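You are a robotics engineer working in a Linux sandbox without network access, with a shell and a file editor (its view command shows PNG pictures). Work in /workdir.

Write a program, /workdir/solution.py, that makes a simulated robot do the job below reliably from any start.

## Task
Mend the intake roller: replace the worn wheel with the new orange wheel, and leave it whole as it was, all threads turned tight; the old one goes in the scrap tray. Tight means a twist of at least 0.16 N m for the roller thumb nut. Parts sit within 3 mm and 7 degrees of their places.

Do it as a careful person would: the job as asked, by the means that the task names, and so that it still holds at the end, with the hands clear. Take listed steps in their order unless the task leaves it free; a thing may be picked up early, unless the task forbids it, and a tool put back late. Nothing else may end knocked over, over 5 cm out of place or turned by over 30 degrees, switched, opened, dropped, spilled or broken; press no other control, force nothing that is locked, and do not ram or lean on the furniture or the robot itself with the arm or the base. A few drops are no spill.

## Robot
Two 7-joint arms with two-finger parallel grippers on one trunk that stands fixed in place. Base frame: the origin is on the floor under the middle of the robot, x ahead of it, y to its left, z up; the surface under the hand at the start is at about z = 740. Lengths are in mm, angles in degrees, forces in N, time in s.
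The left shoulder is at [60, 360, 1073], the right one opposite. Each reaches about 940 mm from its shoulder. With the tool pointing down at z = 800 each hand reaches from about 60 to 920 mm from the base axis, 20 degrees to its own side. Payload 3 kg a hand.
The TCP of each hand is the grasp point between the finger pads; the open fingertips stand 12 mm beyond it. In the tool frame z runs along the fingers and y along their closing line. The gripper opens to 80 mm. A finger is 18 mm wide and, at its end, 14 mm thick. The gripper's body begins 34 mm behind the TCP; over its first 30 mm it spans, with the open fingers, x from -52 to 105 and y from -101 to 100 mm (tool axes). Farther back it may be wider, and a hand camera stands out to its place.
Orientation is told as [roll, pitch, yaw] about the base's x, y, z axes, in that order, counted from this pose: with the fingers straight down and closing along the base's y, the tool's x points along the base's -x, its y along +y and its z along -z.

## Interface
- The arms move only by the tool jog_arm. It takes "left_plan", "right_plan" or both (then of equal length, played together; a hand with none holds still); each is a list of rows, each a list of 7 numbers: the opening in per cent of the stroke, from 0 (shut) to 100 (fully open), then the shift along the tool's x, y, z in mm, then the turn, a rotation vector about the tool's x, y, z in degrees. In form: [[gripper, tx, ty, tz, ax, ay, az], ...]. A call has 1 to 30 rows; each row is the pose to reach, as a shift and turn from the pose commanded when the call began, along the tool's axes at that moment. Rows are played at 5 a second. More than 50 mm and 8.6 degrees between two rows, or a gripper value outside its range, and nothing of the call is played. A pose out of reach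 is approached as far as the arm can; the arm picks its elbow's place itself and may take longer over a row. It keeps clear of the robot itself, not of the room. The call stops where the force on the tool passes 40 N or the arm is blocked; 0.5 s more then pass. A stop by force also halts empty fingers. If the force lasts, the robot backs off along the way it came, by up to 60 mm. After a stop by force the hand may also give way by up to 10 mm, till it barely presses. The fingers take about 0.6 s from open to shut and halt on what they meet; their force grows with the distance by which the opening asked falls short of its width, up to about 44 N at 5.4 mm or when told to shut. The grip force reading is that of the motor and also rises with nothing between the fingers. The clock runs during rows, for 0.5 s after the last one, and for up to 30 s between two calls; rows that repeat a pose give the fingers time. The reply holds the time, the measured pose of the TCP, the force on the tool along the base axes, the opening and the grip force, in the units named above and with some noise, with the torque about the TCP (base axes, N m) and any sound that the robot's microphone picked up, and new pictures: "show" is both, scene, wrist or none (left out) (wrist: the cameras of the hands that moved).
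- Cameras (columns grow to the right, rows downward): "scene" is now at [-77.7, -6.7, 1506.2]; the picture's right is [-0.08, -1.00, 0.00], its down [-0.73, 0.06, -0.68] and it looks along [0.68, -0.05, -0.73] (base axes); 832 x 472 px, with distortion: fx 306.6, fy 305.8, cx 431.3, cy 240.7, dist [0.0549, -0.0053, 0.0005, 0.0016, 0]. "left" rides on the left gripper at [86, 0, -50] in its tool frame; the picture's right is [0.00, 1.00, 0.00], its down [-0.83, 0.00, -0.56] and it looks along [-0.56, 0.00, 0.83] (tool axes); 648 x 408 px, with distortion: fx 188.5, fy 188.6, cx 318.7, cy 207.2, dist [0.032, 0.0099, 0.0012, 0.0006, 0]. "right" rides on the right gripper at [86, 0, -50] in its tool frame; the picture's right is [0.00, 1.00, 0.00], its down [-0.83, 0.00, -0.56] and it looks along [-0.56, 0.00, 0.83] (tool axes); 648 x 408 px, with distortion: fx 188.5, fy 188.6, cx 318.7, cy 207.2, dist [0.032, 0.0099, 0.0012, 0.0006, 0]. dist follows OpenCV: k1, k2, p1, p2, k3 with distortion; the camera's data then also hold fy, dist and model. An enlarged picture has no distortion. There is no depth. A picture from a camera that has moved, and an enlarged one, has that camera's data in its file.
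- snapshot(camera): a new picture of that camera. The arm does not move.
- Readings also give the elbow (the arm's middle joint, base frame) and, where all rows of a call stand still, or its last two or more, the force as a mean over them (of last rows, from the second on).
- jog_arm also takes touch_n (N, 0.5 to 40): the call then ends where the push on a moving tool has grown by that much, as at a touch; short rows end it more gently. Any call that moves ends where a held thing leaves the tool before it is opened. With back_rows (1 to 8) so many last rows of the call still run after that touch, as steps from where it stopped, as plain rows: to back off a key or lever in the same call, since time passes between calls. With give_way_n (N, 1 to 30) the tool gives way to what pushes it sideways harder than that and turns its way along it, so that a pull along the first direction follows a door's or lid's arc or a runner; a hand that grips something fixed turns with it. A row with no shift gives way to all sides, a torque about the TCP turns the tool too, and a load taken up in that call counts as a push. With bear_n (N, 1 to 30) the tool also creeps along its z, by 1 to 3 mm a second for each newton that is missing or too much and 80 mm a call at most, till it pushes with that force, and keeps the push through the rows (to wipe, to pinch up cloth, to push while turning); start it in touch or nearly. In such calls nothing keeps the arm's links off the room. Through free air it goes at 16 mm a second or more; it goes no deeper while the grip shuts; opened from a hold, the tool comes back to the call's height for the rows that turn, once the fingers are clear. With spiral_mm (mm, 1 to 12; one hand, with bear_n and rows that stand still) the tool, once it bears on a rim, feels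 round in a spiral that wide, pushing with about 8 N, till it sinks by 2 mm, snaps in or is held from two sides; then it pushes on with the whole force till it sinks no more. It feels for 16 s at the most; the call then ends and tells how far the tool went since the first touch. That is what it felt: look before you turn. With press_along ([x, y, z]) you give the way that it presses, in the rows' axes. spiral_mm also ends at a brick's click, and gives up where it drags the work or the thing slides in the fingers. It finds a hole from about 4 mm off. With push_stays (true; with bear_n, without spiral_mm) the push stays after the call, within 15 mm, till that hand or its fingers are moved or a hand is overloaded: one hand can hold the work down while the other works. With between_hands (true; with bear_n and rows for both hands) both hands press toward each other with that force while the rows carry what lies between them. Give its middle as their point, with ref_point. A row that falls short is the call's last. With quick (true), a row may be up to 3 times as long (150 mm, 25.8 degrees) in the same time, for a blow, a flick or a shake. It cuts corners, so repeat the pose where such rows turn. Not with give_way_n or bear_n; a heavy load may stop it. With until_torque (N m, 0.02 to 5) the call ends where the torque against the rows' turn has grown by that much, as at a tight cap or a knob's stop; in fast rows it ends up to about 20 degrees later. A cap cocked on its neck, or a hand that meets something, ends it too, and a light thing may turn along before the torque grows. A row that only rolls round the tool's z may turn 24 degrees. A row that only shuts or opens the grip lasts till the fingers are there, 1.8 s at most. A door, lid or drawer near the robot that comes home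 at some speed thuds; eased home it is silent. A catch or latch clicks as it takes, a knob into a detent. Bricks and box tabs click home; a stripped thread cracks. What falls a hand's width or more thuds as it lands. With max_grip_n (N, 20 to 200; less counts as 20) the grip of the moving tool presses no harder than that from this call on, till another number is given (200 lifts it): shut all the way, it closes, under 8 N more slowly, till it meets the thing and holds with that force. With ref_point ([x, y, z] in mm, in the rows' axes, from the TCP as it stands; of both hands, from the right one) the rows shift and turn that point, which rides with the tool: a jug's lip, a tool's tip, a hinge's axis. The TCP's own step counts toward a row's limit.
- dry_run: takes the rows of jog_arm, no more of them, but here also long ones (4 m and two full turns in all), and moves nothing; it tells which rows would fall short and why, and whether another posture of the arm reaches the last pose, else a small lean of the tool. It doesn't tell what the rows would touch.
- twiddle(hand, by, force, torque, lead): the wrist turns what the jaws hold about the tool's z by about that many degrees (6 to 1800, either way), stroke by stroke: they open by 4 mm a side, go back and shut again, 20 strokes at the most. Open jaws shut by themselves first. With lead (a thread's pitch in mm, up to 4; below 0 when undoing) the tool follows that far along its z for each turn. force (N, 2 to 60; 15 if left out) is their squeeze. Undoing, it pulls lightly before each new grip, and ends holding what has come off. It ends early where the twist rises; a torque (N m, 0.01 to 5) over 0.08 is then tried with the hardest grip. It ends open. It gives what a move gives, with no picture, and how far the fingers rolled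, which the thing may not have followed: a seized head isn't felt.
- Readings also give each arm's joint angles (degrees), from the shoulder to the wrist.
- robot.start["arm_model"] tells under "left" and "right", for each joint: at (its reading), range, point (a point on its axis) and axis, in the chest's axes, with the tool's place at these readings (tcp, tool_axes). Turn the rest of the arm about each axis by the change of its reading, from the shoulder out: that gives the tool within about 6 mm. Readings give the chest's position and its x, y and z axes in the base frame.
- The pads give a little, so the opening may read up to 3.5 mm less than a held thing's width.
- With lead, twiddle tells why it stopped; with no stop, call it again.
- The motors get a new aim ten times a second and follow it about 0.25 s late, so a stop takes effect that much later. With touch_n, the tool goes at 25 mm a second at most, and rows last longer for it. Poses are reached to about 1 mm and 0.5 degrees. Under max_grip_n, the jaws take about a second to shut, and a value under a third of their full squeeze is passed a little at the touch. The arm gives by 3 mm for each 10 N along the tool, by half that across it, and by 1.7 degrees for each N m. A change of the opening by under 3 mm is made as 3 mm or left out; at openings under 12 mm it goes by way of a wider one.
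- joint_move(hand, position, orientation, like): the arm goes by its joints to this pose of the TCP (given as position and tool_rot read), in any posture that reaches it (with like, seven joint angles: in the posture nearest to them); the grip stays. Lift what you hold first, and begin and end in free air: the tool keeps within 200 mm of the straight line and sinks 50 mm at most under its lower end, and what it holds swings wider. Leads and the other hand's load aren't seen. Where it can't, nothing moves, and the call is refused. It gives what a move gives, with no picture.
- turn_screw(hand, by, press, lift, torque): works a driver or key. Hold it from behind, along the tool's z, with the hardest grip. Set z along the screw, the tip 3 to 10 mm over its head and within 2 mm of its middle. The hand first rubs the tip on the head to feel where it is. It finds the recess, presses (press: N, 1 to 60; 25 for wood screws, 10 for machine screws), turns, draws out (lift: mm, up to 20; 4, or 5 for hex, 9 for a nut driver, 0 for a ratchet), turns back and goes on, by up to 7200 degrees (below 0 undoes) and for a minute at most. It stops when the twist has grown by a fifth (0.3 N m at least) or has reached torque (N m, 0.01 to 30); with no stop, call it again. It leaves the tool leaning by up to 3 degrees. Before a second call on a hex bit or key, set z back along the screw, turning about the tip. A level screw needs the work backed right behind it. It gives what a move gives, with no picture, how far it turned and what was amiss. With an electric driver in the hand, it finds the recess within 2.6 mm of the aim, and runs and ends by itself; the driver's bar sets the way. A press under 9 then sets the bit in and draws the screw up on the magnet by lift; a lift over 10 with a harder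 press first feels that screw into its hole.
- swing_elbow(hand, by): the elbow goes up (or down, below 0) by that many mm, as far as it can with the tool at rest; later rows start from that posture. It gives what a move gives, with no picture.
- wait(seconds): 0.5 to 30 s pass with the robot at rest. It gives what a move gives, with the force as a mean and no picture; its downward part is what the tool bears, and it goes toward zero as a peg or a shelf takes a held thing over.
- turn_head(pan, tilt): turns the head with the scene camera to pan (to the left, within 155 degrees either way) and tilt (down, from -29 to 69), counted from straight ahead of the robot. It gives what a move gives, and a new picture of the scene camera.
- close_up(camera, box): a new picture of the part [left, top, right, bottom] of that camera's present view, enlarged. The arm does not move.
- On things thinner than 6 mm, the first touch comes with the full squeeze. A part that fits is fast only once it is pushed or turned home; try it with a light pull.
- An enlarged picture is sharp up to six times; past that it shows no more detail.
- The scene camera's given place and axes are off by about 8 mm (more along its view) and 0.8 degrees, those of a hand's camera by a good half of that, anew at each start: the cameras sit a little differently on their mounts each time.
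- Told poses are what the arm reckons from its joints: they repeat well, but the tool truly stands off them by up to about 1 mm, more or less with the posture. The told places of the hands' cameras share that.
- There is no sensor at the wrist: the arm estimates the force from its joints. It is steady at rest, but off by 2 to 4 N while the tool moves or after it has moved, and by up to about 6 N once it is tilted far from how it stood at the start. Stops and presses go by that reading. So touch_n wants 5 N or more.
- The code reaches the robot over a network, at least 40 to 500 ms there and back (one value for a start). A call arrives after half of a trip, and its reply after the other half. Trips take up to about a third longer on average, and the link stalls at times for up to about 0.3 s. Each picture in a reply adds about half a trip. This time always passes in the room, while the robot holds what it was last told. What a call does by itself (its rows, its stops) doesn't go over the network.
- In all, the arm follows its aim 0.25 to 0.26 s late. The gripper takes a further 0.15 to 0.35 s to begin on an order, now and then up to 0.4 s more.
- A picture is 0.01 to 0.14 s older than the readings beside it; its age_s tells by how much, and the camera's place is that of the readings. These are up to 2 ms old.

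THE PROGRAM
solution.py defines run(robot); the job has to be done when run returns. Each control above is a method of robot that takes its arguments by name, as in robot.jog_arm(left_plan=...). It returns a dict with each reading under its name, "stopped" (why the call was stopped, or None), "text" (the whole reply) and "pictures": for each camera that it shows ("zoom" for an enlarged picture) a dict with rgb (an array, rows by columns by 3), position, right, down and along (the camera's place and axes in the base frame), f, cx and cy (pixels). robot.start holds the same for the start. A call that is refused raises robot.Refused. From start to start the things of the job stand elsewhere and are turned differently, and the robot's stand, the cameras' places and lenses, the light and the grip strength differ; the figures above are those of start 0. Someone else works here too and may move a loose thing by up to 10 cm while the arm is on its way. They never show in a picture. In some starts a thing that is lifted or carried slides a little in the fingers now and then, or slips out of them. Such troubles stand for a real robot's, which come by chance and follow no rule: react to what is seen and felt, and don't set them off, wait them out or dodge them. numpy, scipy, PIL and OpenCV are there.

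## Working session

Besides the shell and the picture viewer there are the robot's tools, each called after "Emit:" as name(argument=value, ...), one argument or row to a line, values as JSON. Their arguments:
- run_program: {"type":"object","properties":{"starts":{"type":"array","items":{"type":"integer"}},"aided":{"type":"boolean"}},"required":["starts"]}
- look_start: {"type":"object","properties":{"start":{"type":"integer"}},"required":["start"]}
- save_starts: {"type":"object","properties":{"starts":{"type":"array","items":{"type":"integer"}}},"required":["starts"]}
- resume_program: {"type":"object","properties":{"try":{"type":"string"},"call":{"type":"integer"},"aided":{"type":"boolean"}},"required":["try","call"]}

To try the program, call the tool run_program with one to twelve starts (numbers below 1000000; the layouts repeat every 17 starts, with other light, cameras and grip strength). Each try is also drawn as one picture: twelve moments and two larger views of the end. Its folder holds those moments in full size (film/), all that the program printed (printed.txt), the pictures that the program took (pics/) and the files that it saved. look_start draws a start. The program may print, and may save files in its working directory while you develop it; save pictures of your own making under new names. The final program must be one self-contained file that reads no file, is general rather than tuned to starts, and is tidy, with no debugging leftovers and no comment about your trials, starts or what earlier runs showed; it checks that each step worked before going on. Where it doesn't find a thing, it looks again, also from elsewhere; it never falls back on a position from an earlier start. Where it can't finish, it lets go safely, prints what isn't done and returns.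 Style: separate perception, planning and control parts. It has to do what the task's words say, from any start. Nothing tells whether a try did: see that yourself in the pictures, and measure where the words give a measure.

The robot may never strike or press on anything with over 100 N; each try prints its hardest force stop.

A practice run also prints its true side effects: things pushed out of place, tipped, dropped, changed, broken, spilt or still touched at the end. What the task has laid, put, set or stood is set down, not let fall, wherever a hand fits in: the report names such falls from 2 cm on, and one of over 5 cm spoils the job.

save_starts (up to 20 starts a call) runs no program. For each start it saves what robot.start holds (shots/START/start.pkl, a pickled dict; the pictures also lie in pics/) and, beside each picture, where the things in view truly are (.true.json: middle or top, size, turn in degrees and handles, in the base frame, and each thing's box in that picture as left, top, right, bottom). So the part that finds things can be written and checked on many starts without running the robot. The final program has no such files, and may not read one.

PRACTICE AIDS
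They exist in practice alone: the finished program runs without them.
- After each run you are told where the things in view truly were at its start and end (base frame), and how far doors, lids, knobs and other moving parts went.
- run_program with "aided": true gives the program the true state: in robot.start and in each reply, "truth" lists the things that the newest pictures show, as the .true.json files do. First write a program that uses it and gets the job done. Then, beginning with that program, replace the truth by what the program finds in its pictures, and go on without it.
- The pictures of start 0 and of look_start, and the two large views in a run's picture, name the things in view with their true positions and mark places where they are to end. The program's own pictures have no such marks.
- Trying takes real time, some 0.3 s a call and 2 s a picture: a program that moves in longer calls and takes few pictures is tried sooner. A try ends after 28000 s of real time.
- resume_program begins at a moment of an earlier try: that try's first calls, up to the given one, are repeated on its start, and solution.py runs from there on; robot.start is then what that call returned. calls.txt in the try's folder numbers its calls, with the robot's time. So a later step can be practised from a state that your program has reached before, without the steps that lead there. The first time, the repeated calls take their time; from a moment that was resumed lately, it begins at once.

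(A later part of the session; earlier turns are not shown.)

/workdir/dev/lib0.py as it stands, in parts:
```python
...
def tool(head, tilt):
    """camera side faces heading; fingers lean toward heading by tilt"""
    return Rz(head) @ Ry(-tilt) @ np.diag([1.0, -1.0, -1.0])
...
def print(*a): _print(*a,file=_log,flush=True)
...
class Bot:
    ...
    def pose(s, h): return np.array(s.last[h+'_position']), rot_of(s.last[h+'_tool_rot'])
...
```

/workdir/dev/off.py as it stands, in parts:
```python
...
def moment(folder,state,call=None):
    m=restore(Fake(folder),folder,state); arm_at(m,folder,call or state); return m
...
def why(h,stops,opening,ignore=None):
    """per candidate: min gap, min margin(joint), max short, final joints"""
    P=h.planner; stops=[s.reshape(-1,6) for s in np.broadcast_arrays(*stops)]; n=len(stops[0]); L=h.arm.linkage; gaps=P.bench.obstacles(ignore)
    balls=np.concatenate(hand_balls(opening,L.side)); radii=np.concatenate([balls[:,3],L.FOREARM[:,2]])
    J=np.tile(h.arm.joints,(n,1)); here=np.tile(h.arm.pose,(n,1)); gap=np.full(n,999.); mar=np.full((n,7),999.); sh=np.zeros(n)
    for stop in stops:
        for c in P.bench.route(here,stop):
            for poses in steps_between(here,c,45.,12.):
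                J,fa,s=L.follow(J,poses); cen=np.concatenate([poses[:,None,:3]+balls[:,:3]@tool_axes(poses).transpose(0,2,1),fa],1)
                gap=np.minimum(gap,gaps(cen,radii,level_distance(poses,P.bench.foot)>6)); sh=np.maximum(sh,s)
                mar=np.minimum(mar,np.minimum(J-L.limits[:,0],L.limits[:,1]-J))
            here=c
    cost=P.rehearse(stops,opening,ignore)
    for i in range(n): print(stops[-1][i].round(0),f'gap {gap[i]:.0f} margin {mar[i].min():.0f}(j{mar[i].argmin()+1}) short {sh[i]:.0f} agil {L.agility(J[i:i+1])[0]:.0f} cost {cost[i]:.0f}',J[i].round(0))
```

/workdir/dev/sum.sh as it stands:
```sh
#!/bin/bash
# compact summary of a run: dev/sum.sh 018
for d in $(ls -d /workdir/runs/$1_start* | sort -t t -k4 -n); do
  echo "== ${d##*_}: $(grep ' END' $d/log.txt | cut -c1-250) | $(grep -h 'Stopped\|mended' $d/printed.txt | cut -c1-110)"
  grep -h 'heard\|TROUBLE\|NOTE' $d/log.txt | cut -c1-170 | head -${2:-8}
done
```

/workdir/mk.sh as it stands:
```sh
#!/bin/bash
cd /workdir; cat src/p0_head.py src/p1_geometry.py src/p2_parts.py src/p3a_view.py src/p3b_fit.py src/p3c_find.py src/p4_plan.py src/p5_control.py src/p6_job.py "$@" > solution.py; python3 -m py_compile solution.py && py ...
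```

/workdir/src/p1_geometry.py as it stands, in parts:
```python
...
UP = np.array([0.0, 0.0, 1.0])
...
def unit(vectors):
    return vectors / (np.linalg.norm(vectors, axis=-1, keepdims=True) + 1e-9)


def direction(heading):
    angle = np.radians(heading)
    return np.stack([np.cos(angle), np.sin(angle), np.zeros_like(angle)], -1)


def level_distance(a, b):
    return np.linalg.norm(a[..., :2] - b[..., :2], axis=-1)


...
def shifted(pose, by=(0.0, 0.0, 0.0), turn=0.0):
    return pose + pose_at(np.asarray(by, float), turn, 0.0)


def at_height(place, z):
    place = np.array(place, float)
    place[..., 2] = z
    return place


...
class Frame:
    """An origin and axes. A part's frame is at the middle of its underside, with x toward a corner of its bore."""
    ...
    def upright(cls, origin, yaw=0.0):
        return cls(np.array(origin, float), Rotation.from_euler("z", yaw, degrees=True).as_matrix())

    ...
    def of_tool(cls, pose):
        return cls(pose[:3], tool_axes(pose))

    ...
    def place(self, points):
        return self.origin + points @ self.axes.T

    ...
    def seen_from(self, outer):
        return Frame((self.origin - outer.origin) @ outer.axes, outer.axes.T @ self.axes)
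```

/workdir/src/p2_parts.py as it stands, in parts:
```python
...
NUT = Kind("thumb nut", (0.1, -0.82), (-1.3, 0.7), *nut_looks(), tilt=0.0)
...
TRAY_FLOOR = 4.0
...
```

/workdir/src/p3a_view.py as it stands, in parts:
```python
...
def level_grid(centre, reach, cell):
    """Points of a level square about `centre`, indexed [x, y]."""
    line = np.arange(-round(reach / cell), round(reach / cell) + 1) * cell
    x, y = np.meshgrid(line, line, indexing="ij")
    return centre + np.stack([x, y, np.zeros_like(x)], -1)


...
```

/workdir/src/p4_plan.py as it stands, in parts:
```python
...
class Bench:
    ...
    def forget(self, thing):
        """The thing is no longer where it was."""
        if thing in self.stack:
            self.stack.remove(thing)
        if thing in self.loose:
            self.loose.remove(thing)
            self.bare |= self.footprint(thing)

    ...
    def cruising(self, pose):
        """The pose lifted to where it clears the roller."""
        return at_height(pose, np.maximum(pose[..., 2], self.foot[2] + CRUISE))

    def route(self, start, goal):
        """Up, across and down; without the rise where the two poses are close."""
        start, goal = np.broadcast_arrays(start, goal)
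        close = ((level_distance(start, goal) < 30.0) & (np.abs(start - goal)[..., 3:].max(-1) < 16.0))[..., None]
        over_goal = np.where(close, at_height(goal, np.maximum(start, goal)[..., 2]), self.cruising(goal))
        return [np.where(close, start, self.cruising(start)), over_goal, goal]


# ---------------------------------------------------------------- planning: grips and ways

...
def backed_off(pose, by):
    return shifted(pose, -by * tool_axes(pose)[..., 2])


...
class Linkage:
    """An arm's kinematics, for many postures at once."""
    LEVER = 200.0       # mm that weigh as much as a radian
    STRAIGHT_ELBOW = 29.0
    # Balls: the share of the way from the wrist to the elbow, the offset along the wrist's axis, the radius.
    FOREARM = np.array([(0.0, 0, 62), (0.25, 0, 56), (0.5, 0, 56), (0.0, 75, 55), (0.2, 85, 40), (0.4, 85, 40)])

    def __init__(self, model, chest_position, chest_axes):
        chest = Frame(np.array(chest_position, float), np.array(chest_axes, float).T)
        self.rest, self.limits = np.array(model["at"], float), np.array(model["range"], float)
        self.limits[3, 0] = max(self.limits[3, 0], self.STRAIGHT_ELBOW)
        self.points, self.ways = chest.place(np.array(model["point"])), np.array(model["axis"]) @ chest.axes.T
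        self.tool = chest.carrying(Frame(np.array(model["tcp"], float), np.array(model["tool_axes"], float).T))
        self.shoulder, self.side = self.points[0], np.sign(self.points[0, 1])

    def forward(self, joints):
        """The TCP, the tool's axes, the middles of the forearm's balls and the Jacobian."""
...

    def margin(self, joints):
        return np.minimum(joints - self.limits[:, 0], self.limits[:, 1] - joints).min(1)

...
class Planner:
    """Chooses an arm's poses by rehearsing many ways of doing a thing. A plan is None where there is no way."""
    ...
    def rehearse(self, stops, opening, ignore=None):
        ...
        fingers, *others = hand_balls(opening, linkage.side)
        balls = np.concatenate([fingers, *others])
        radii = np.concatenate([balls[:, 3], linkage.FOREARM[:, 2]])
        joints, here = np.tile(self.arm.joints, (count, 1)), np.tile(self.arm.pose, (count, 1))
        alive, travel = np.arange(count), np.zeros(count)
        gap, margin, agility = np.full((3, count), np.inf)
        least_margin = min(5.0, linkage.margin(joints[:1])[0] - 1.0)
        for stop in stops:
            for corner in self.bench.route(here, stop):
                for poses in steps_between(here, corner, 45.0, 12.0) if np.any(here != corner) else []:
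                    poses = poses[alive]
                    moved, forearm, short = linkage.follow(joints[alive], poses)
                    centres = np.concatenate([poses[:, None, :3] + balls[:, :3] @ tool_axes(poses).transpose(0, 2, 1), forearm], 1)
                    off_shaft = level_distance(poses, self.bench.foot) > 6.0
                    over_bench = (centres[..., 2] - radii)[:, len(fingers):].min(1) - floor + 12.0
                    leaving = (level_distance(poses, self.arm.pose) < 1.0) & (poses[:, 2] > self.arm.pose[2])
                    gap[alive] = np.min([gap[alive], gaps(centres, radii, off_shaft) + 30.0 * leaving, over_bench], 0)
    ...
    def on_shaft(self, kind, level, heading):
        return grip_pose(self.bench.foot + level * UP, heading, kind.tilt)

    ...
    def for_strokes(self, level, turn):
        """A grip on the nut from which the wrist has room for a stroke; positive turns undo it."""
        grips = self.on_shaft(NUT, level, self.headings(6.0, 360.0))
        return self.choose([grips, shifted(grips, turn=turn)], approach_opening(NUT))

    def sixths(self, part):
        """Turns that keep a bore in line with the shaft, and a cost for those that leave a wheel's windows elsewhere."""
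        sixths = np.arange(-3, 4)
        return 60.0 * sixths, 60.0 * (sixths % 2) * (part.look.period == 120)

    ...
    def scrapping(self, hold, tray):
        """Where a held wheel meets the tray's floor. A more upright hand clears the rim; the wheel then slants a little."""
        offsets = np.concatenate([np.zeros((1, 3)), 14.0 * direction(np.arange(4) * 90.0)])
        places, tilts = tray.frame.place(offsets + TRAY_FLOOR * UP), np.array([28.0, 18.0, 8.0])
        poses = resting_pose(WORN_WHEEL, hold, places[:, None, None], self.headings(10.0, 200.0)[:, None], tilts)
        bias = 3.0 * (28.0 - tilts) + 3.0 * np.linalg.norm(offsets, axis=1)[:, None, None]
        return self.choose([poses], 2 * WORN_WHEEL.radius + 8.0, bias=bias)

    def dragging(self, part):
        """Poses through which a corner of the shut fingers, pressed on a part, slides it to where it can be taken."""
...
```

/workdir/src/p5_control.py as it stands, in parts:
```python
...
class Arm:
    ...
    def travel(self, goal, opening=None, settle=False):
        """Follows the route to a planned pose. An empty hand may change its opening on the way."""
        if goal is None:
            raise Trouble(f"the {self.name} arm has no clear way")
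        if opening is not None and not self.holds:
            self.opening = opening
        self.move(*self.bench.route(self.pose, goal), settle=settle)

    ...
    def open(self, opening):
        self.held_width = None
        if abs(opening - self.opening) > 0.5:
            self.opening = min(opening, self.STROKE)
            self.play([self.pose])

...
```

Emit:
run_program(
  starts=[9,14,10,16,15,2,7],
  aided=true,
)

```text
start 9: the program ran to its end; ended at 845 s after 458 calls; force stops 0; side effects: none; picture: runs/027_start9/film.png
truly, at the start (base frame, mm): roller pulley middle [755.0, 20.0, 787.0], turned -90.0 degrees; roller spacer middle [755.0, 20.0, 807.0], turned -90.0 degrees; green wheel middle [755.0, 20.0, 826.0], turned -90.0 degrees; roller spacer middle [755.0, 20.0, 845.0], turned -90.0 degrees; orange wheel middle [852.0, 39.0, 746.0], turned -89.0 degrees; roller spacer middle [755.0, 20.0, 882.0], turned -90.0 degrees; green wheel middle [755.0, 20.0, 901.0], turned -90.0 degrees; roller spacer middle [755.0, 20.0, 920.0], turned -90.0 degrees; roller bearing middle [755.0, 20.0, 937.0], turned -90.0 degrees; roller thumb nut middle [755.0, 20.0, 950.0], turned -90.0 degrees; worn wheel middle [755.0, 20.0, 864.0], turned -90.0 degrees; rol scrap top [775.0, 189.0, 744.0], turned -54.0 degrees; orange breaker middle [593.0, -310.0, 764.0], turned 0.0 degrees; yellow breaker middle [633.0, -310.0, 764.0], turned 0.0 degrees; green breaker middle [673.0, -310.0, 764.0], turned 0.0 degrees; red terminal cap middle [615.0, -385.0, 750.0], turned -90.0 degrees
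truly, at the end (base frame, mm): roller pulley middle [755.0, 20.0, 787.0], turned -90.0 degrees; roller spacer middle [755.0, 20.0, 807.0], turned -90.0 degrees; green wheel middle [755.0, 20.0, 826.0], turned -90.0 degrees; roller spacer middle [755.0, 20.0, 845.0], turned -90.0 degrees; orange wheel middle [755.0, 20.0, 863.0], turned -30.0 degrees; roller spacer middle [755.0, 20.0, 882.0], turned -90.0 degrees; green wheel middle [755.0, 20.0, 901.0], turned -90.0 degrees; roller spacer middle [755.0, 20.0, 920.0], turned -30.0 degrees; roller bearing middle [755.0, 20.0, 937.0], turned -89.0 degrees; roller thumb nut middle [755.0, 20.0, 950.0], turned -162.0 degrees; worn wheel middle [777.0, 186.0, 750.0], turned -87.0 degrees; rol scrap top [776.0, 186.0, 744.0], turned -54.0 degrees; scrap tray middle [776.0, 186.0, 754.0], turned -54.0 degrees; fuse pack middle [755.0, 325.0, 749.0], turned -4.0 degrees; shim tin middle [645.0, 325.0, 749.0], turned -102.0 degrees; green spares carton right back ear middle [783.0, 407.0, 741.0], turned to 0.0 degrees (shut 90.0, open 0.0)
truly, parts that move: green spares carton right front ear turns from 90 (shut) to 0 (open) degrees: -0 at the start, -0 to -0 on the way, -0 at the end; green spares carton right back ear turns from 90 (shut) to 0 (open) degrees: 0 at the start, 0 to 0 on the way, 0 at the end
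The roller is mended and the worn wheel is in the scrap tray.

start 14: the program ran to its end; ended at 632 s after 423 calls; force stops 0; side effects: none; picture: runs/027_start14/film.png
truly, at the start (base frame, mm): roller pulley middle [705.0, -130.0, 787.0], turned -90.0 degrees; roller spacer middle [705.0, -130.0, 807.0], turned -90.0 degrees; green wheel middle [705.0, -130.0, 826.0], turned -90.0 degrees; roller spacer middle [705.0, -130.0, 845.0], turned -90.0 degrees; orange wheel middle [794.0, -57.0, 746.0], turned 80.0 degrees; roller spacer middle [705.0, -130.0, 882.0], turned -90.0 degrees; green wheel middle [705.0, -130.0, 901.0], turned -90.0 degrees; roller spacer middle [705.0, -130.0, 920.0], turned -90.0 degrees; roller bearing middle [705.0, -130.0, 937.0], turned -90.0 degrees; roller thumb nut middle [705.0, -130.0, 950.0], turned -90.0 degrees; worn wheel middle [705.0, -130.0, 864.0], turned -90.0 degrees; rol scrap top [730.0, 80.0, 744.0], turned -96.0 degrees; shim tin middle [595.0, 175.0, 749.0], turned -102.0 degrees; green spares carton right front ear middle [565.0, 257.0, 741.0], turned to -0.0 degrees (shut 90.0, open 0.0); green spares carton right side middle [650.0, 257.0, 741.0], turned to 0.0 degrees (shut 90.0, open 0.0); fuse pack middle [705.0, 175.0, 749.0], turned -4.0 degrees
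truly, at the end (base frame, mm): roller pulley middle [705.0, -130.0, 787.0], turned -90.0 degrees; roller spacer middle [705.0, -130.0, 807.0], turned -90.0 degrees; green wheel middle [705.0, -130.0, 826.0], turned -90.0 degrees; roller spacer middle [705.0, -130.0, 845.0], turned -90.0 degrees; orange wheel middle [705.0, -130.0, 863.0], turned 90.0 degrees; roller spacer middle [705.0, -130.0, 882.0], turned -91.0 degrees; green wheel middle [705.0, -130.0, 901.0], turned -91.0 degrees; roller spacer middle [705.0, -130.0, 920.0], turned -90.0 degrees; roller bearing middle [705.0, -130.0, 937.0], turned -91.0 degrees; roller thumb nut middle [705.0, -130.0, 950.0], turned 138.0 degrees; worn wheel middle [730.0, 82.0, 750.0], turned -41.0 degrees; rol scrap top [732.0, 82.0, 744.0], turned -96.0 degrees; scrap tray middle [732.0, 82.0, 754.0], turned -96.0 degrees; fuse pack middle [705.0, 175.0, 749.0], turned -4.0 degrees; shim tin middle [595.0, 175.0, 749.0], turned -102.0 degrees; green spares carton right back ear middle [733.0, 257.0, 741.0], turned to 0.0 degrees (shut 90.0, open 0.0)
truly, parts that move: green spares carton right front ear turns from 90 (shut) to 0 (open) degrees: -0 at the start, -0 to -0 on the way, -0 at the end; green spares carton right side turns from 90 (shut) to 0 (open) degrees: 0 at the start, 0 to 0 on the way, 0 at the end; green spares carton right back ear turns from 90 (shut) to 0 (open) degrees: 0 at the start, 0 to 0 on the way, 0 at the end
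The roller is mended and the worn wheel is in the scrap tray.

start 10: the program ran to its end; ended at 658 s after 425 calls; force stops 0; side effects: none; picture: runs/027_start10/film.png
truly, at the start (base frame, mm): roller pulley middle [555.0, -80.0, 787.0], turned -90.0 degrees; green wheel middle [555.0, -80.0, 826.0], turned -90.0 degrees; roller spacer middle [555.0, -80.0, 845.0], turned -90.0 degrees; orange wheel middle [622.0, -190.0, 746.0], turned -151.0 degrees; roller spacer middle [555.0, -80.0, 882.0], turned -90.0 degrees; green wheel middle [555.0, -80.0, 901.0], turned -90.0 degrees; roller spacer middle [555.0, -80.0, 920.0], turned -90.0 degrees; roller bearing middle [555.0, -80.0, 937.0], turned -90.0 degrees; roller thumb nut middle [555.0, -80.0, 950.0], turned -90.0 degrees; worn wheel middle [555.0, -80.0, 864.0], turned -90.0 degrees; rol scrap top [667.0, -57.0, 744.0], turned -71.0 degrees; fuse pack middle [555.0, 225.0, 749.0], turned -4.0 degrees; green spares carton right back ear middle [583.0, 307.0, 741.0], turned to 0.0 degrees (shut 90.0, open 0.0); green spares carton right lid wing middle [664.0, 317.0, 741.0], turned to 0.0 degrees (shut 90.0, open 0.0); green spares carton right side middle [500.0, 307.0, 741.0], turned to 0.0 degrees (shut 90.0, open 0.0); green breaker middle [473.0, -410.0, 764.0], turned 0.0 degrees
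truly, at the end (base frame, mm): roller pulley middle [555.0, -80.0, 787.0], turned -90.0 degrees; green wheel middle [555.0, -80.0, 826.0], turned -90.0 degrees; roller spacer middle [555.0, -80.0, 845.0], turned -90.0 degrees; orange wheel middle [555.0, -80.0, 863.0], turned -90.0 degrees; roller spacer middle [555.0, -80.0, 882.0], turned -150.0 degrees; green wheel middle [555.0, -80.0, 901.0], turned -90.0 degrees; roller spacer middle [555.0, -80.0, 920.0], turned -90.0 degrees; roller bearing middle [555.0, -80.0, 937.0], turned -149.0 degrees; roller thumb nut middle [555.0, -80.0, 950.0], turned 40.0 degrees; worn wheel middle [665.0, -56.0, 750.0], turned -109.0 degrees; rol scrap top [667.0, -59.0, 744.0], turned -71.0 degrees; scrap tray middle [667.0, -59.0, 754.0], turned -71.0 degrees; roller leaflet middle [887.0, -99.0, 873.0], turned -98.0 degrees; fuse pack middle [555.0, 225.0, 749.0], turned -4.0 degrees; relay middle [609.0, -410.0, 765.0], turned 0.0 degrees; orange breaker middle [553.0, -410.0, 764.0], turned 0.0 degrees
truly, parts that move: green spares carton right back ear turns from 90 (shut) to 0 (open) degrees: 0 at the start, 0 to 0 on the way, 0 at the end; green spares carton right lid wing turns from 90 (shut) to 0 (open) degrees: 0 at the start, 0 to 0 on the way, 0 at the end; green spares carton right side turns from 90 (shut) to 0 (open) degrees: 0 at the start, 0 to 0 on the way, 0 at the end; green spares carton right front ear turns from 90 (shut) to 0 (open) degrees: -0 at the start, -0 to -0 on the way, -0 at the end
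The roller is mended and the worn wheel is in the scrap tray.

start 16: the program ran to its end; ended at 740 s after 461 calls; force stops 0; side effects: none; picture: runs/027_start16/film.png
truly, at the start (base frame, mm): roller pulley middle [605.0, -30.0, 787.0], turned -90.0 degrees; green wheel middle [605.0, -30.0, 826.0], turned -90.0 degrees; orange wheel middle [699.0, -69.0, 746.0], turned 175.0 degrees; green wheel middle [605.0, -30.0, 901.0], turned -90.0 degrees; roller spacer middle [605.0, -30.0, 920.0], turned -90.0 degrees; roller bearing middle [605.0, -30.0, 937.0], turned -90.0 degrees; roller thumb nut middle [605.0, -30.0, 950.0], turned -90.0 degrees; worn wheel middle [605.0, -30.0, 864.0], turned -90.0 degrees; rol scrap top [650.0, 169.0, 744.0], turned -110.0 degrees
truly, at the end (base frame, mm): roller pulley middle [605.0, -30.0, 787.0], turned -90.0 degrees; green wheel middle [605.0, -30.0, 826.0], turned -90.0 degrees; orange wheel middle [605.0, -30.0, 863.0], turned -90.0 degrees; green wheel middle [605.0, -30.0, 901.0], turned 150.0 degrees; roller spacer middle [605.0, -30.0, 920.0], turned -90.0 degrees; roller bearing middle [605.0, -30.0, 937.0], turned -90.0 degrees; roller thumb nut middle [605.0, -30.0, 950.0], turned 69.0 degrees; worn wheel middle [653.0, 168.0, 750.0], turned -18.0 degrees; rol scrap top [653.0, 170.0, 744.0], turned -110.0 degrees; scrap tray middle [653.0, 170.0, 754.0], turned -110.0 degrees; fuse pack middle [605.0, 275.0, 749.0], turned -4.0 degrees; shim tin middle [495.0, 275.0, 749.0], turned -102.0 degrees; green spares carton right back ear middle [633.0, 357.0, 741.0], turned to 0.0 degrees (shut 90.0, open 0.0); green spares carton right lid wing middle [714.0, 368.0, 741.0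], turned to 0.0 degrees (shut 90.0, open 0.0); green spares carton right side middle [550.0, 357.0, 741.0], turned to 0.0 degrees (shut 90.0, open 0.0); green spares carton right front ear middle [465.0, 357.0, 741.0], turned to -0.0 degrees (shut 90.0, open 0.0)
truly, parts that move: green spares carton right side turns from 90 (shut) to 0 (open) degrees: 0 at the start, 0 to 0 on the way, 0 at the end; green spares carton right front ear turns from 90 (shut) to 0 (open) degrees: -0 at the start, -0 to -0 on the way, -0 at the end; green spares carton right back ear turns from 90 (shut) to 0 (open) degrees: 0 at the start, 0 to 0 on the way, 0 at the end; green spares carton right lid wing turns from 90 (shut) to 0 (open) degrees: 0 at the start, 0 to 0 on the way, 0 at the end
The roller is mended and the worn wheel is in the scrap tray.

start 15: the program ran to its end; ended at 658 s after 427 calls; force stops 0; side effects: none; picture: runs/027_start15/film.png
truly, at the start (base frame, mm): roller pulley middle [505.0, 70.0, 787.0], turned -90.0 degrees; green wheel middle [505.0, 70.0, 826.0], turned -90.0 degrees; orange wheel middle [523.0, -63.0, 746.0], turned -145.0 degrees; roller spacer middle [505.0, 70.0, 882.0], turned -90.0 degrees; green wheel middle [505.0, 70.0, 901.0], turned -90.0 degrees; roller spacer middle [505.0, 70.0, 920.0], turned -90.0 degrees; roller bearing middle [505.0, 70.0, 937.0], turned -90.0 degrees; roller thumb nut middle [505.0, 70.0, 950.0], turned -90.0 degrees; worn wheel middle [505.0, 70.0, 864.0], turned -90.0 degrees; rol scrap top [447.0, 203.0, 744.0], turned -83.0 degrees; roller leaflet middle [788.0, 122.0, 873.0], turned -85.0 degrees; relay middle [559.0, -260.0, 765.0], turned 0.0 degrees; orange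 breaker middle [503.0, -260.0, 764.0], turned 0.0 degrees; orange breaker middle [463.0, -260.0, 764.0], turned 0.0 degrees; shim tin middle [395.0, 375.0, 749.0], turned -102.0 degrees; fuse pack middle [505.0, 375.0, 749.0], turned -4.0 degrees
truly, at the end (base frame, mm): roller pulley middle [505.0, 70.0, 787.0], turned -90.0 degrees; green wheel middle [505.0, 70.0, 826.0], turned -90.0 degrees; orange wheel middle [505.0, 70.0, 863.0], turned -90.0 degrees; roller spacer middle [505.0, 70.0, 882.0], turned 151.0 degrees; green wheel middle [505.0, 70.0, 901.0], turned 150.0 degrees; roller spacer middle [505.0, 70.0, 920.0], turned -31.0 degrees; roller bearing middle [505.0, 70.0, 937.0], turned -90.0 degrees; roller thumb nut middle [505.0, 70.0, 950.0], turned 6.0 degrees; worn wheel middle [447.0, 203.0, 750.0], turned -120.0 degrees; rol scrap top [447.0, 203.0, 744.0], turned -83.0 degrees; scrap tray middle [447.0, 203.0, 754.0], turned -83.0 degrees; shim tin middle [395.0, 375.0, 749.0], turned -102.0 degrees; fuse pack middle [505.0, 375.0, 749.0], turned -4.0 degrees; green spares carton right side middle [450.0, 457.0, 741.0], turned to 0.0 degrees (shut 90.0, open 0.0); green spares carton right front ear middle [365.0, 457.0, 741.0], turned to -0.0 degrees (shut 90.0, open 0.0); green spares carton right back ear middle [533.0, 457.0, 741.0], turned to 0.0 degrees (shut 90.0, open 0.0)
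truly, parts that move: green spares carton right side turns from 90 (shut) to 0 (open) degrees: 0 at the start, 0 to 0 on the way, 0 at the end; green spares carton right front ear turns from 90 (shut) to 0 (open) degrees: -0 at the start, -0 to -0 on the way, -0 at the end; green spares carton right back ear turns from 90 (shut) to 0 (open) degrees: 0 at the start, 0 to 0 on the way, 0 at the end
The roller is mended and the worn wheel is in the scrap tray.

start 2: the program ran to its end; ended at 553 s after 386 calls; force stops 0; side effects: none; picture: runs/027_start2/film.png
truly, at the start (base frame, mm): roller pulley middle [705.0, -230.0, 787.0], turned -90.0 degrees; roller spacer middle [705.0, -230.0, 807.0], turned -90.0 degrees; green wheel middle [705.0, -230.0, 826.0], turned -90.0 degrees; roller spacer middle [705.0, -230.0, 845.0], turned -90.0 degrees; orange wheel middle [597.0, -240.0, 746.0], turned -46.0 degrees; roller spacer middle [705.0, -230.0, 882.0], turned -90.0 degrees; green wheel middle [705.0, -230.0, 901.0], turned -90.0 degrees; roller spacer middle [705.0, -230.0, 920.0], turned -90.0 degrees; roller bearing middle [705.0, -230.0, 937.0], turned -90.0 degrees; roller thumb nut middle [705.0, -230.0, 950.0], turned -90.0 degrees; worn wheel middle [705.0, -230.0, 864.0], turned -90.0 degrees; rol scrap top [793.0, -280.0, 744.0], turned 92.0 degrees
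truly, at the end (base frame, mm): roller pulley middle [705.0, -230.0, 787.0], turned -90.0 degrees; roller spacer middle [705.0, -230.0, 807.0], turned -90.0 degrees; green wheel middle [705.0, -230.0, 826.0], turned -90.0 degrees; roller spacer middle [705.0, -230.0, 845.0], turned -90.0 degrees; orange wheel middle [705.0, -230.0, 863.0], turned -90.0 degrees; roller spacer middle [705.0, -230.0, 882.0], turned -90.0 degrees; green wheel middle [705.0, -230.0, 901.0], turned -90.0 degrees; roller spacer middle [705.0, -230.0, 920.0], turned -150.0 degrees; roller bearing middle [705.0, -230.0, 937.0], turned -92.0 degrees; roller thumb nut middle [705.0, -230.0, 950.0], turned -45.0 degrees; worn wheel middle [777.0, -281.0, 750.0], turned -102.0 degrees; rol scrap top [798.0, -285.0, 744.0], turned 92.0 degrees; roller leaflet middle [972.0, -256.0, 873.0], turned -89.0 degrees; scrap tray middle [798.0, -285.0, 754.0], turned 92.0 degrees; relay middle [759.0, -560.0, 765.0], turned 0.0 degrees; orange breaker middle [703.0, -560.0, 764.0], turned 0.0 degrees
truly, parts that move: green spares carton right side turns from 90 (shut) to 0 (open) degrees: 0 at the start, 0 to 0 on the way, 0 at the end; green spares carton right back ear turns from 90 (shut) to 0 (open) degrees: 0 at the start, 0 to 0 on the way, 0 at the end; green spares carton right front ear turns from 90 (shut) to 0 (open) degrees: -0 at the start, -0 to -0 on the way, -0 at the end
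The roller is mended and the worn wheel is in the scrap tray.

start 7: the program ran to its end; ended at 627 s after 414 calls; force stops 0; side effects: none; picture: runs/027_start7/film.png
truly, at the start (base frame, mm): roller pulley middle [655.0, -80.0, 787.0], turned -90.0 degrees; green wheel middle [655.0, -80.0, 826.0], turned -90.0 degrees; roller spacer middle [655.0, -80.0, 845.0], turned -90.0 degrees; orange wheel middle [651.0, -338.0, 746.0], turned 96.0 degrees; roller spacer middle [655.0, -80.0, 882.0], turned -90.0 degrees; green wheel middle [655.0, -80.0, 901.0], turned -90.0 degrees; roller spacer middle [655.0, -80.0, 920.0], turned -90.0 degrees; roller bearing middle [655.0, -80.0, 937.0], turned -90.0 degrees; roller thumb nut middle [655.0, -80.0, 950.0], turned -90.0 degrees; worn wheel middle [655.0, -80.0, 864.0], turned -90.0 degrees; rol scrap top [773.0, -157.0, 744.0], turned 174.0 degrees; orange breaker middle [613.0, -410.0, 764.0], turned 0.0 degrees; green breaker middle [573.0, -410.0, 764.0], turned 0.0 degrees; orange breaker middle [653.0, -410.0, 764.0], turned 0.0 degrees; yellow breaker middle [533.0, -410.0, 764.0], turned 0.0 degrees; orange breaker middle [493.0, -410.0, 764.0], turned 0.0 degrees
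truly, at the end (base frame, mm): roller pulley middle [655.0, -80.0, 787.0], turned -90.0 degrees; green wheel middle [655.0, -80.0, 826.0], turned -90.0 degrees; roller spacer middle [655.0, -80.0, 845.0], turned -90.0 degrees; orange wheel middle [655.0, -80.0, 863.0], turned 150.0 degrees; roller spacer middle [655.0, -80.0, 882.0], turned -90.0 degrees; green wheel middle [655.0, -80.0, 901.0], turned -90.0 degrees; roller spacer middle [655.0, -80.0, 920.0], turned -90.0 degrees; roller bearing middle [655.0, -80.0, 937.0], turned -89.0 degrees; roller thumb nut middle [655.0, -80.0, 950.0], turned -68.0 degrees; worn wheel middle [772.0, -156.0, 750.0], turned 32.0 degrees; rol scrap top [775.0, -155.0, 744.0], turned 174.0 degrees; scrap tray middle [775.0, -155.0, 754.0], turned 174.0 degrees; roller leaflet middle [972.0, -35.0, 873.0], turned -83.0 degrees; relay middle [709.0, -410.0, 765.0], turned 0.0 degrees; orange breaker middle [653.0, -410.0, 764.0], turned 0.0 degrees; orange breaker middle [613.0, -410.0, 764.0], turned 0.0 degrees
truly, parts that move: green spares carton right side turns from 90 (shut) to 0 (open) degrees: 0 at the start, 0 to 0 on the way, 0 at the end; green spares carton right front ear turns from 90 (shut) to 0 (open) degrees: -0 at the start, -0 to -0 on the way, -0 at the end; green spares carton right back ear turns from 90 (shut) to 0 (open) degrees: 0 at the start, 0 to 0 on the way, 0 at the end
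The roller is mended and the worn wheel is in the scrap tray.
```

```bash
cd /workdir; dev/sum.sh 027 10; for s in 9 14; do grep -h 'see_in_hand \(worn\|orange\)\|shaft_yaw\|identify orange\|seating' runs/027_start$s/log.txt | cut -c1-140 | head -12; done
```

```text
== start10: [425] t=657.5 END | The roller is mended and the worn wheel is in the scrap tray.
[179] t=272.7 TROUBLE the part slipped out of the hand play <- move <- rise <- lift_off_shaft <- scrap
[268] t=410.7 NOTE slid 5.4 0.7
[268] t=410.7 TROUBLE the green wheel has slid in the fingers bring_to_stud <- put_on <- <module> <- _run_code
== start14: [423] t=631.2 END | The roller is mended and the worn wheel is in the scrap tray.
[37] t=38.4 TROUBLE the right arm has no clear way travel <- take_on_shaft <- lift_off_shaft <- take_off
[38] t=40.1 TROUBLE the right arm has no clear way travel <- take_on_shaft <- lift_off_shaft <- take_off
[39] t=41.6 TROUBLE the right arm has no clear way travel <- take_on_shaft <- lift_off_shaft <- take_off
[41] t=47.8 NOTE unwind  ()
== start15: [427] t=657.9 END | The roller is mended and the worn wheel is in the scrap tray.
== start16: [461] t=739.5 END | The roller is mended and the worn wheel is in the scrap tray.
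[202] t=306.4 NOTE shift right orange wheel
[229] t=360.7 NOTE slid 8.8 0.2
[229] t=360.7 TROUBLE the orange wheel has slid in the fingers bring_to_stud <- put_on <- <module> <- _run_code
[274] t=439.6 NOTE slid 2.5 0.4
[298] t=483.8 NOTE slid 9.1 1.3
[298] t=483.8 TROUBLE the green wheel has slid in the fingers bring_to_stud <- put_on <- <module> <- _run_code
== start2: [386] t=552.9 END | The roller is mended and the worn wheel is in the scrap tray.
== start7: [414] t=626.7 END | The roller is mended and the worn wheel is in the scrap tray.
== start9: [458] t=843.0 END | The roller is mended and the worn wheel is in the scrap tray.
[125] t=214.1 TROUBLE the part slipped out of the hand play <- feel_to <- lower <- set_down <- take_off
[219] t=380.9 NOTE overlook  False
[222] t=385.8 NOTE overlook  False
[222] t=385.8 TROUBLE the orange wheel is out of reach improve <- fetch <- bring_to_stud <- put_on
[226] t=391.9 NOTE overlook  False
[226] t=391.9 TROUBLE the orange wheel is out of reach improve <- fetch <- bring_to_stud <- put_on
[230] t=398.1 NOTE overlook  False
[230] t=398.1 TROUBLE the orange wheel is out of reach improve <- fetch <- bring_to_stud <- put_on
[232] t=407.9 NOTE unwind  ()
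[236] t=415.4 NOTE drag left orange wheel
[31] t=43.8    identify orange wheel 0 [852.8  37.7 738.8] yaw 31.0 lean 0.0 share 1.00 err [ 0.8 -1.3 -0.9] tilt 0
[148] t=254.4    shaft_yaw shaft 0 [755.2  19.2 938.4] yaw 30.6 lean 0.0 share 0.92 
[206] t=360.7    see_in_hand worn wheel 0 [755.3  19.5 976.8] yaw 30.2 lean 0.5 share 0.96 err [ 0.3 -0.5 -1.8] tilt 0
[219] t=380.9    identify orange wheel 0 [852.2  37.4 738.3] yaw 30.9 lean 0.0 share 1.00 err [ 0.2 -1.6 -1.4] tilt 0
[222] t=385.8    identify orange wheel 0 [852.3  37.4 738.2] yaw 31.0 lean 0.0 share 1.00 err [ 0.3 -1.6 -1.4] tilt 0
[226] t=391.9    identify orange wheel 0 [852.3  37.4 738.2] yaw 30.9 lean 0.0 share 1.00 err [ 0.3 -1.6 -1.4] tilt 0
[230] t=398.1    identify orange wheel 0 [852.3  37.5 738.4] yaw 31.0 lean 0.0 share 1.00 err [ 0.3 -1.5 -1.3] tilt 0
[236] t=415.4    identify orange wheel 0 [853.2  37.2 738.3] yaw 30.8 lean 0.0 share 1.00 err [ 1.2 -1.8 -1.3] tilt 0
[239] t=420.1    identify orange wheel 0 [852.7  37.3 738.4] yaw 30.8 lean 0.0 share 1.00 err [ 0.7 -1.7 -1.3] tilt 0
[248] t=441.4    identify orange wheel 0 [854.7 124.2 738.6] yaw 31.6 lean 0.0 share 1.00 err [ 0.7 -1.8 -1. ] tilt 0
[251] t=444.8    identify orange wheel 0 [854.6 124.3 738.6] yaw 31.6 lean 0.0 share 1.00 err [ 0.6 -1.7 -1. ] tilt 0
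[253] t=449.7    identify orange wheel 0 [854.  125.5 738.5] yaw 31.7 lean 0.0 share 1.00 err [ 0.  -0.5 -1.1] tilt 0
[29] t=32.5    identify orange wheel 0 [778.6 -65.3 738.8] yaw -3.9 lean 0.0 share 0.19 err [-15.4  -8.3  -0.8] tilt 0
[29] t=32.5    identify orange wheel 1 [777.3 -64.  739.4] yaw 151.2 lean 0.0 share 0.21 err [-16.7  -7.   -0.2] tilt 0
[29] t=32.5    identify orange wheel 2 [782.4 -78.6 740.4] yaw 23.4 lean 0.0 share 0.19 err [-11.6 -21.6  19.8] tilt 0
[30] t=32.5    identify orange wheel 0 [727.4  13.9 741.1] yaw 51.4 lean 0.0 share 0.06 err [-66.6  70.9   1.5] tilt 0
[30] t=32.5    identify orange wheel 1 [726.8  14.3 740.7] yaw -13.7 lean 0.0 share 0.06 err [-67.2  71.3   1. ] tilt 0
[30] t=32.5    identify orange wheel 2 [732.7   6.  740.9] yaw 88.0 lean 0.0 share 0.00 err [-61.3  63.   20.3] tilt 0
[31] t=32.5    identify orange wheel 0 [ 540.6 -477.8  740.1] yaw -1.4 lean 0.0 share 0.13 err [-253.4 -420.8    0.5] tilt 0
[31] t=32.5    identify orange wheel 1 [ 541.8 -484.6  741.5] yaw 84.7 lean 0.0 share 0.11 err [-252.2 -427.6    1.9] tilt 0
[31] t=32.5    identify orange wheel 2 [ 541.9 -473.8  743.4] yaw -24.9 lean 0.0 share 0.25 err [-252.1 -416.8   22.8] tilt 0
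[34] t=36.9    identify orange wheel 0 [795.1 -56.4 737.4] yaw -39.7 lean 0.0 share 1.00 err [ 1.1  0.6 -2.2] tilt 0
[135] t=190.8    shaft_yaw shaft 0 [ 705.6 -130.1  939.4] yaw 30.0 lean 0.0 share 0.88 
[190] t=274.6    see_in_hand worn wheel 0 [ 705.1 -129.   976.7] yaw 30.1 lean 0.7 share 0.98 err [ 0.1 -0.1 -2. ] tilt 0
```

```bash
cd /workdir && sed -n '/^\[11[89]\]/,/^\[13[0-4]\]/p' runs/027_start9/log.txt | cut -c1-160 | head -24; awk '$1>=121 && $1<=128' runs/027_start9/moves.txt | cut -c1-200; echo; grep -A12 'STEP scrap' runs/027_start2/log.txt | head -12 | cut -c1-150;  n=$(grep 'plan right scrapping' runs/027_start2/log.txt | head -1 | sed 's/\[\([0-9]*\)\].*/\1/'); awk -v n=$n '$1>=n && $1<=n+5' runs/027_start2/moves.txt | cut -c1-200; python3 - <<'E'
exec(open('/workdir/dev/off.py').read())
import glob
print(sorted(int(f.split('state')[1][:-4]) for f in glob.glob('runs/027_start14/state*'))[:5])
m=moment('runs/027_start14',37); h=m.main
print(h.arm.pose,h.arm.joints,h.arm.linkage.limits[6])
g=h.planner.on_shaft(NUT,203.2,h.arm.pose[3]+np.arange(-360,0,24.)); why(h,[g,shifted(g,turn=288.)],46.)
E
```

```text
121 206.2 left 1 {'max_grip_n': 35.0} [755.2, 19.8, 949.2] [-0.2, 45.4, 76.6] F [-1.5, 2.0, 2.1] M [0.07, 0.0, 0.14] o 30.3 31.4 [11, 49, 8, 68, 43, 66, 73] False
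122 208.4 left 6 {} [754.7, 19.6, 995.1] [-0.2, 45.4, 76.6] F [-1.0, 0.5, -1.7] M [-0.13, 0.14, 0.01] o 30.3 31.4 [11, 46, 7, 67, 42, 69, 76] False
124 212.8 left 11 {} [636.3, 78.8, 788.0] [-0.2, 45.3, 76.6] F [-0.7, 2.4, 0.0] M [-0.3, 0.27, -0.01] o 30.3 31.6 [7, 43, 10, 102, 55, 47, 48] False
125 214.1 left 8 {'touch_n': 6.0} [636.2, 79.4, 775.1] [-0.1, 45.3, 76.6] F [-0.4, 2.0, 1.3] M [-0.19, 0.26, 0.13] o 17.0 0.0 [7, 45, 10, 101, 55, 47, 47] True
126 215.4 right 1 {} [329.9, -479.7, 1199.6] [0.0, 0.0, -30.0] F [-0.3, 0.4, -1.3] M [0.02, 0.06, -0.01] o 79.9 0.1 [-7, -49, -11, 141, -8, 87, 15] False
127 216.9 left 1 {} [636.1, 79.3, 775.3] [0.0, 45.3, 76.6] F [-0.5, 2.2, 1.3] M [-0.21, 0.25, 0.12] o 51.1 0.0 [7, 45, 10, 101, 55, 47, 47] False
128 219.6 left 9 {} [636.4, 80.0, 994.4] [0.0, 45.3, 76.7] F [-0.4, 2.6, -1.5] M [-0.61, 0.2, -0.02] o 51.1 0.0 [7, 21, 9, 106, 49, 61, 64] False

[167] t=228.6 STEP scrap worn wheel
[170] t=232.1    identify scrap tray 0 [ 792.8 -281.5  738.4] yaw 2.2 lean 0.0 share 0.99 err [-0.2 -1.5  7.9] tilt None
[170] t=232.1    plan right at_shaft 17/67 5.2
[176] t=239.0    felt False [0.4 0.3 0.6]
[179] t=243.9    see_in_hand worn wheel 0 [ 705.  -231.2  977.5] yaw 29.4 lean 0.4 share 0.97 err [ 0.  -1.2 -1.2] tilt 0
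[179] t=243.9    hold shift 1.1 lean 0.6 raw [-2.9 -1.2  1.4]
[179] t=243.9    plan right scrapping 1/615 151.8
[181] t=249.6    felt False [0.4 0.5 1.8]
[186] t=255.0    identify scrap tray 0 [ 797.1 -285.3  739.6] yaw 2.1 lean 0.0 share 0.96 err [-0.9 -0.3  9.1] tilt None
[189] t=256.2    identify worn wheel 0 [ 776.1 -281.3  743.4] yaw 17.9 lean 0.0 share 1.00 err [-0.9 -0.3 -0.3] tilt 0
[189] t=256.2 STEP put_on orange wheel
[189] t=256.2    plan right fitting 34/357 29.5
180 247.4 right 11 {} [783.1, -285.9, 807.4] [-0.2, 8.5, 140.9] F [0.0, 0.5, 1.6] M [-0.15, -0.08, 0.0] o 49.4 31.9 [-16, 53, 29, 85, -41, 45, -110] False
181 249.6 right 8 {'touch_n': 6.0} [783.0, -285.9, 768.4] [-0.1, 8.1, 140.9] F [0.2, -0.2, 4.6] M [-0.03, 0.03, 0.27] o 49.7 32.8 [-15, 57, 27, 83, -42, 43, -110] False
182 251.2 right 1 {} [783.2, -286.3, 767.3] [-0.1, 8.1, 140.9] F [0.5, -1.0, 1.7] M [-0.03, 0.02, 0.22] o 58.7 0.1 [-15, 58, 27, 82, -42, 43, -110] False
183 253.8 right 10 {} [782.3, -286.2, 997.3] [-0.1, 8.1, 141.0] F [-0.3, -0.6, 0.2] M [-0.03, -0.07, 0.05] o 58.7 0.2 [-21, 38, 38, 83, -32, 62, -117] False
184 255.0 right 1 {} [782.1, -286.1, 997.6] [-0.1, 8.1, 141.0] F [-0.5, -0.4, 0.7] M [-0.03, -0.09, 0.03] o 79.7 0.0 [-21, 38, 38, 83, -32, 62, -117] False
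[0, 26, 34, 37, 118]
[732.3   4.2 995.2 320.1  45.1  -0.1] [ 15.  44.  31.  77. -71.  72. -72.] [-209.  119.]
[ 706. -130.  958.  248.    0.    0.] gap 24 margin -112(j7) short 197 agil 86 cost inf [  5.  31.  17.  93. -10.  58. -42.]
[ 706. -130.  958.  272.    0.    0.] gap 25 margin -83(j7) short 193 agil 86 cost inf [ 16.  30.   5.  93.  -3.  57. -71.]
[ 706. -130.  958.  296.    0.    0.] gap 26 margin -69(j4) short 185 agil 110 cost inf [ 11. 102. -20. -39.  22. 115. -91.]
[ 706. -130.  958.  320.    0.    0.] gap 27 margin -68(j4) short 198 agil 110 cost inf [  11.  102.  -21.  -39.   23.  115. -115.]
[ 706. -130.  958.  344.    0.    0.] gap 25 margin -68(j4) short 162 agil 109 cost inf [  10.  101.  -24.  -39.   26.  114. -138.]
[ 706. -130.  958.  368.    0.    0.] gap 24 margin -68(j4) short 157 agil 109 cost inf [   8.  100.  -28.  -39.   30.  114. -161.]
[ 706. -130.  958.  392.    0.    0.] gap 24 margin -5(j4) short 145 agil 86 cost inf [  14.   30.    7.   93.   -4.   57. -190.]
[ 706. -130.  958.  416.    0.    0.] gap 24 margin -68(j4) short 110 agil 108 cost inf [   6.   99.  -34.  -39.   37.  113. -207.]
[ 706. -130.  958.  440.    0.    0.] gap 24 margin -68(j4) short 54 agil 110 cost inf [  13.  102.  -15.  -39.   16.  116. -236.]
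[ 706. -130.  958.  464.    0.    0.] gap 25 margin -27(j7) short 0 agil 88 cost inf [ -31.   60.   74.   89.  -59.   77. -235.]
[ 706. -130.  958.  488.    0.    0.] gap 26 margin -51(j7) short 0 agil 89 cost inf [ -32.   61.   75.   89.  -59.   77. -259.]
[ 706. -130.  958.  512.    0.    0.] gap 27 margin -74(j7) short 0 agil 89 cost inf [ -32.   62.   76.   89.  -61.   78. -282.]
[ 706. -130.  958.  536.    0.    0.] gap 29 margin -98(j7) short 0 agil 90 cost inf [ -32.   63.   77.   89.  -63.   79. -306.]
[ 706. -130.  958.  560.    0.    0.] gap 28 margin -121(j7) short 0 agil 91 cost inf [ -33.   65.   79.   88.  -64.   81. -329.]
[ 706. -130.  958.  584.    0.    0.] gap 26 margin -145(j7) short 0 agil 91 cost inf [ -33.   66.   80.   88.  -66.   82. -353.]
```

```bash
cd /workdir && python3 - <<'E'
exec(open('/workdir/dev/off.py').read())
m=moment('runs/027_start14',37); L=m.main.arm.linkage
print((L.points-L.tool.origin)@L.tool.axes, L.points[:3])
for j4 in (29,40,50,60,70):
    J=L.rest.copy(); J[3]=j4; tcp,axes,fa,_=L.forward(J[None]); print(j4,np.linalg.norm(fa[0,0]-L.points[1]),np.linalg.norm(fa[0,0]-L.shoulder))
E
```

```text
[[ 472.6  -48.6  154.8]
 [ 472.6  -48.6  154.8]
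 [ 556.5  -49.9 -149.9]
 [ 477.3  -42.5 -171.7]
 [  87.7   -7.6 -207. ]
 [  87.7   -7.6 -207. ]
 [   0.    -0.  -100. ]] [[  60.2 -360.  1072.9]
 [  60.2 -360.  1072.9]
 [ -23.7 -361.2 1377.6]]
29 719.1776288843597 719.1776288843597
40 714.5503080174298 714.5503080174298
50 704.6817515020466 704.6817515020466
60 689.4995214695109 689.4995214695109
70 669.1225113394402 669.1225113394402
```

```bash
cd /workdir && python3 - <<'E'
p='src/p4_plan.py'; s=open(p).read()
a=s.index("    def route(self, start, goal):"); b=s.index("# ---------------------------------------------------------------- planning: grips and ways")
s=s[:a]+'''    def route(self, start, goal, linkage):
        """Up, across and down; without the rise where the two poses are close."""
        start, goal = np.broadcast_arrays(start, goal)
        close = ((level_distance(start, goal) < 30.0) & (np.abs(start - goal)[..., 3:].max(-1) < 16.0))[..., None]
        over_start = np.where(close, start, self.cruising(start))
        over_goal = np.where(close, at_height(goal, np.maximum(start, goal)[..., 2]), self.cruising(goal))
        return [over_start, *linkage.detour(over_start, over_goal), over_goal, goal]


'''+s[b:]
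s=s.replace('''    def margin(self, joints):''','''    def detour(self, start, goal):
        """Poses that bend a way toward the shoulder where turning the hand would stretch the arm too far."""
        poses = np.linspace(start, goal, 6)
        wrists = backed_off(poses, self.WRIST)[..., :3] - self.shoulder
        stretch = np.linalg.norm(wrists, axis=-1)
        excess = (stretch - np.maximum(stretch[[0, -1]].max(0), self.EASY_STRETCH)).clip(0)
        return list(shifted(poses, -excess[..., None] * unit(at_height(wrists, 0.0)))[1:-1]) if excess.any() else []

    def margin(self, joints):''')
s=s.replace("    STRAIGHT_ELBOW = 29.0\n","    STRAIGHT_ELBOW = 29.0\n    WRIST = 207.0       # behind the TCP\n    EASY_STRETCH = 750.0\n")
s=s.replace("for corner in self.bench.route(here, stop):","for corner in self.bench.route(here, stop, linkage):")
s=s.replace("return 60.0 * sixths, 60.0 * (sixths % 2)","return 60.0 * sixths, 100.0 * (sixths % 2)")
s=s.replace('''        offsets = np.concatenate([np.zeros((1, 3)), 14.0 * direction(np.arange(4) * 90.0)])
        places, tilts = tray.frame.place(offsets + TRAY_FLOOR * UP), np.array([28.0, 18.0, 8.0])''','''        offsets = level_grid(np.zeros(3), 14.0, 14.0).reshape(-1, 3)
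        places, tilts = tray.frame.place(offsets + TRAY_FLOOR * UP), np.array([28.0, 18.0, 9.0, 0.0])''')
open(p,'w').write(s)
p='src/p5_control.py'; s=open(p).read()
s=s.replace("self.bench.route(self.pose, goal)","self.bench.route(self.pose, goal, self.linkage)")
open(p,'w').write(s)
p='dev/off.py'; s=open(p).read()
s=s.replace("P.bench.route(here,stop)","P.bench.route(here,stop,L)")
open(p,'w').write(s)
E
python3 - <<'E'
exec(open('/workdir/dev/off.py').read())
import glob
def spy(f):
    def g(self,stops,*a,**k):
        t=time.time(); c=f(self,stops,*a,**k); print('   ',np.isfinite(c).sum(),len(c),c.min().round(0),f'{time.time()-t:.1f}s'); return c
    return g
Planner.rehearse=spy(Planner.rehearse)
m=moment('runs/027_start14',37); h=m.main
print(h.planner.for_strokes(203.2,288.))
m=moment('runs/027_start2',167,179); h=m.main; part=m.parts[0]; m.bench.forget(part)
grip=h.planner.on_shaft(part.kind,part.level,h.arm.pose[3]); hold=Frame.upright(m.bench.foot+part.level*UP).seen_from(Frame.of_tool(grip))
print(h.planner.scrapping(hold,m.tray))
print(sorted(int(f.split('state')[1][:-4]) for f in glob.glob('runs/027_start9/state*')))
m=moment('runs/027_start9',216,219); h=m.main; print(h.arm.pose,h.arm.joints)
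print(h.planner.dragging(m.new_wheel)); print(m.helper.planner.dragging(m.new_wheel))
E
grep 'plan' runs/027_start9/log.txt | sed -n '/^\[219\]/,/^\[239\]/p' | cut -c1-100 | head -12;  grep 'plan.*dragging' runs/027_start9/log.txt | tail -6
```

```text
    9 121 67.0 0.3s
[ 705.7 -130.1  957.8  116.1    0.     0. ]
    0 1476 inf 1.8s
None
[0, 28, 31, 40, 113, 146, 148, 163, 178, 193, 216, 285, 309, 329, 354, 373, 452]
[852.2  38.2 995.5 286.3  45.    0. ] [ 12.  54.   7.  56.  41.  50. 100.]
    0 444 inf 0.2s
None
    0 444 inf 0.5s
None
[219] t=380.9    plan left fitting 0/357 inf
[219] t=380.9    plan left taking 0/330 inf
[219] t=380.9    plan right taking 0/330 inf
[219] t=380.9    plan left dragging 0/444 inf
[219] t=380.9    plan right dragging 0/444 inf
[219] t=380.9    plan left fitting 0/357 inf
[222] t=385.8    plan left fitting 0/357 inf
[222] t=385.8    plan left taking 0/330 inf
[222] t=385.8    plan right taking 0/330 inf
[222] t=385.8    plan left dragging 0/444 inf
[222] t=385.8    plan right dragging 0/444 inf
[223] t=390.5    plan left fitting 0/357 inf
[236] t=415.4    plan left dragging 2/444 257.5
[236] t=415.4    plan left dragging 1/756 90.1
[236] t=415.4    plan left dragging 2/24 304.9
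[239] t=420.1    plan left dragging 2/444 255.1
[239] t=420.1    plan left dragging 1/756 90.2
[239] t=420.1    plan left dragging 2/24 300.8
```

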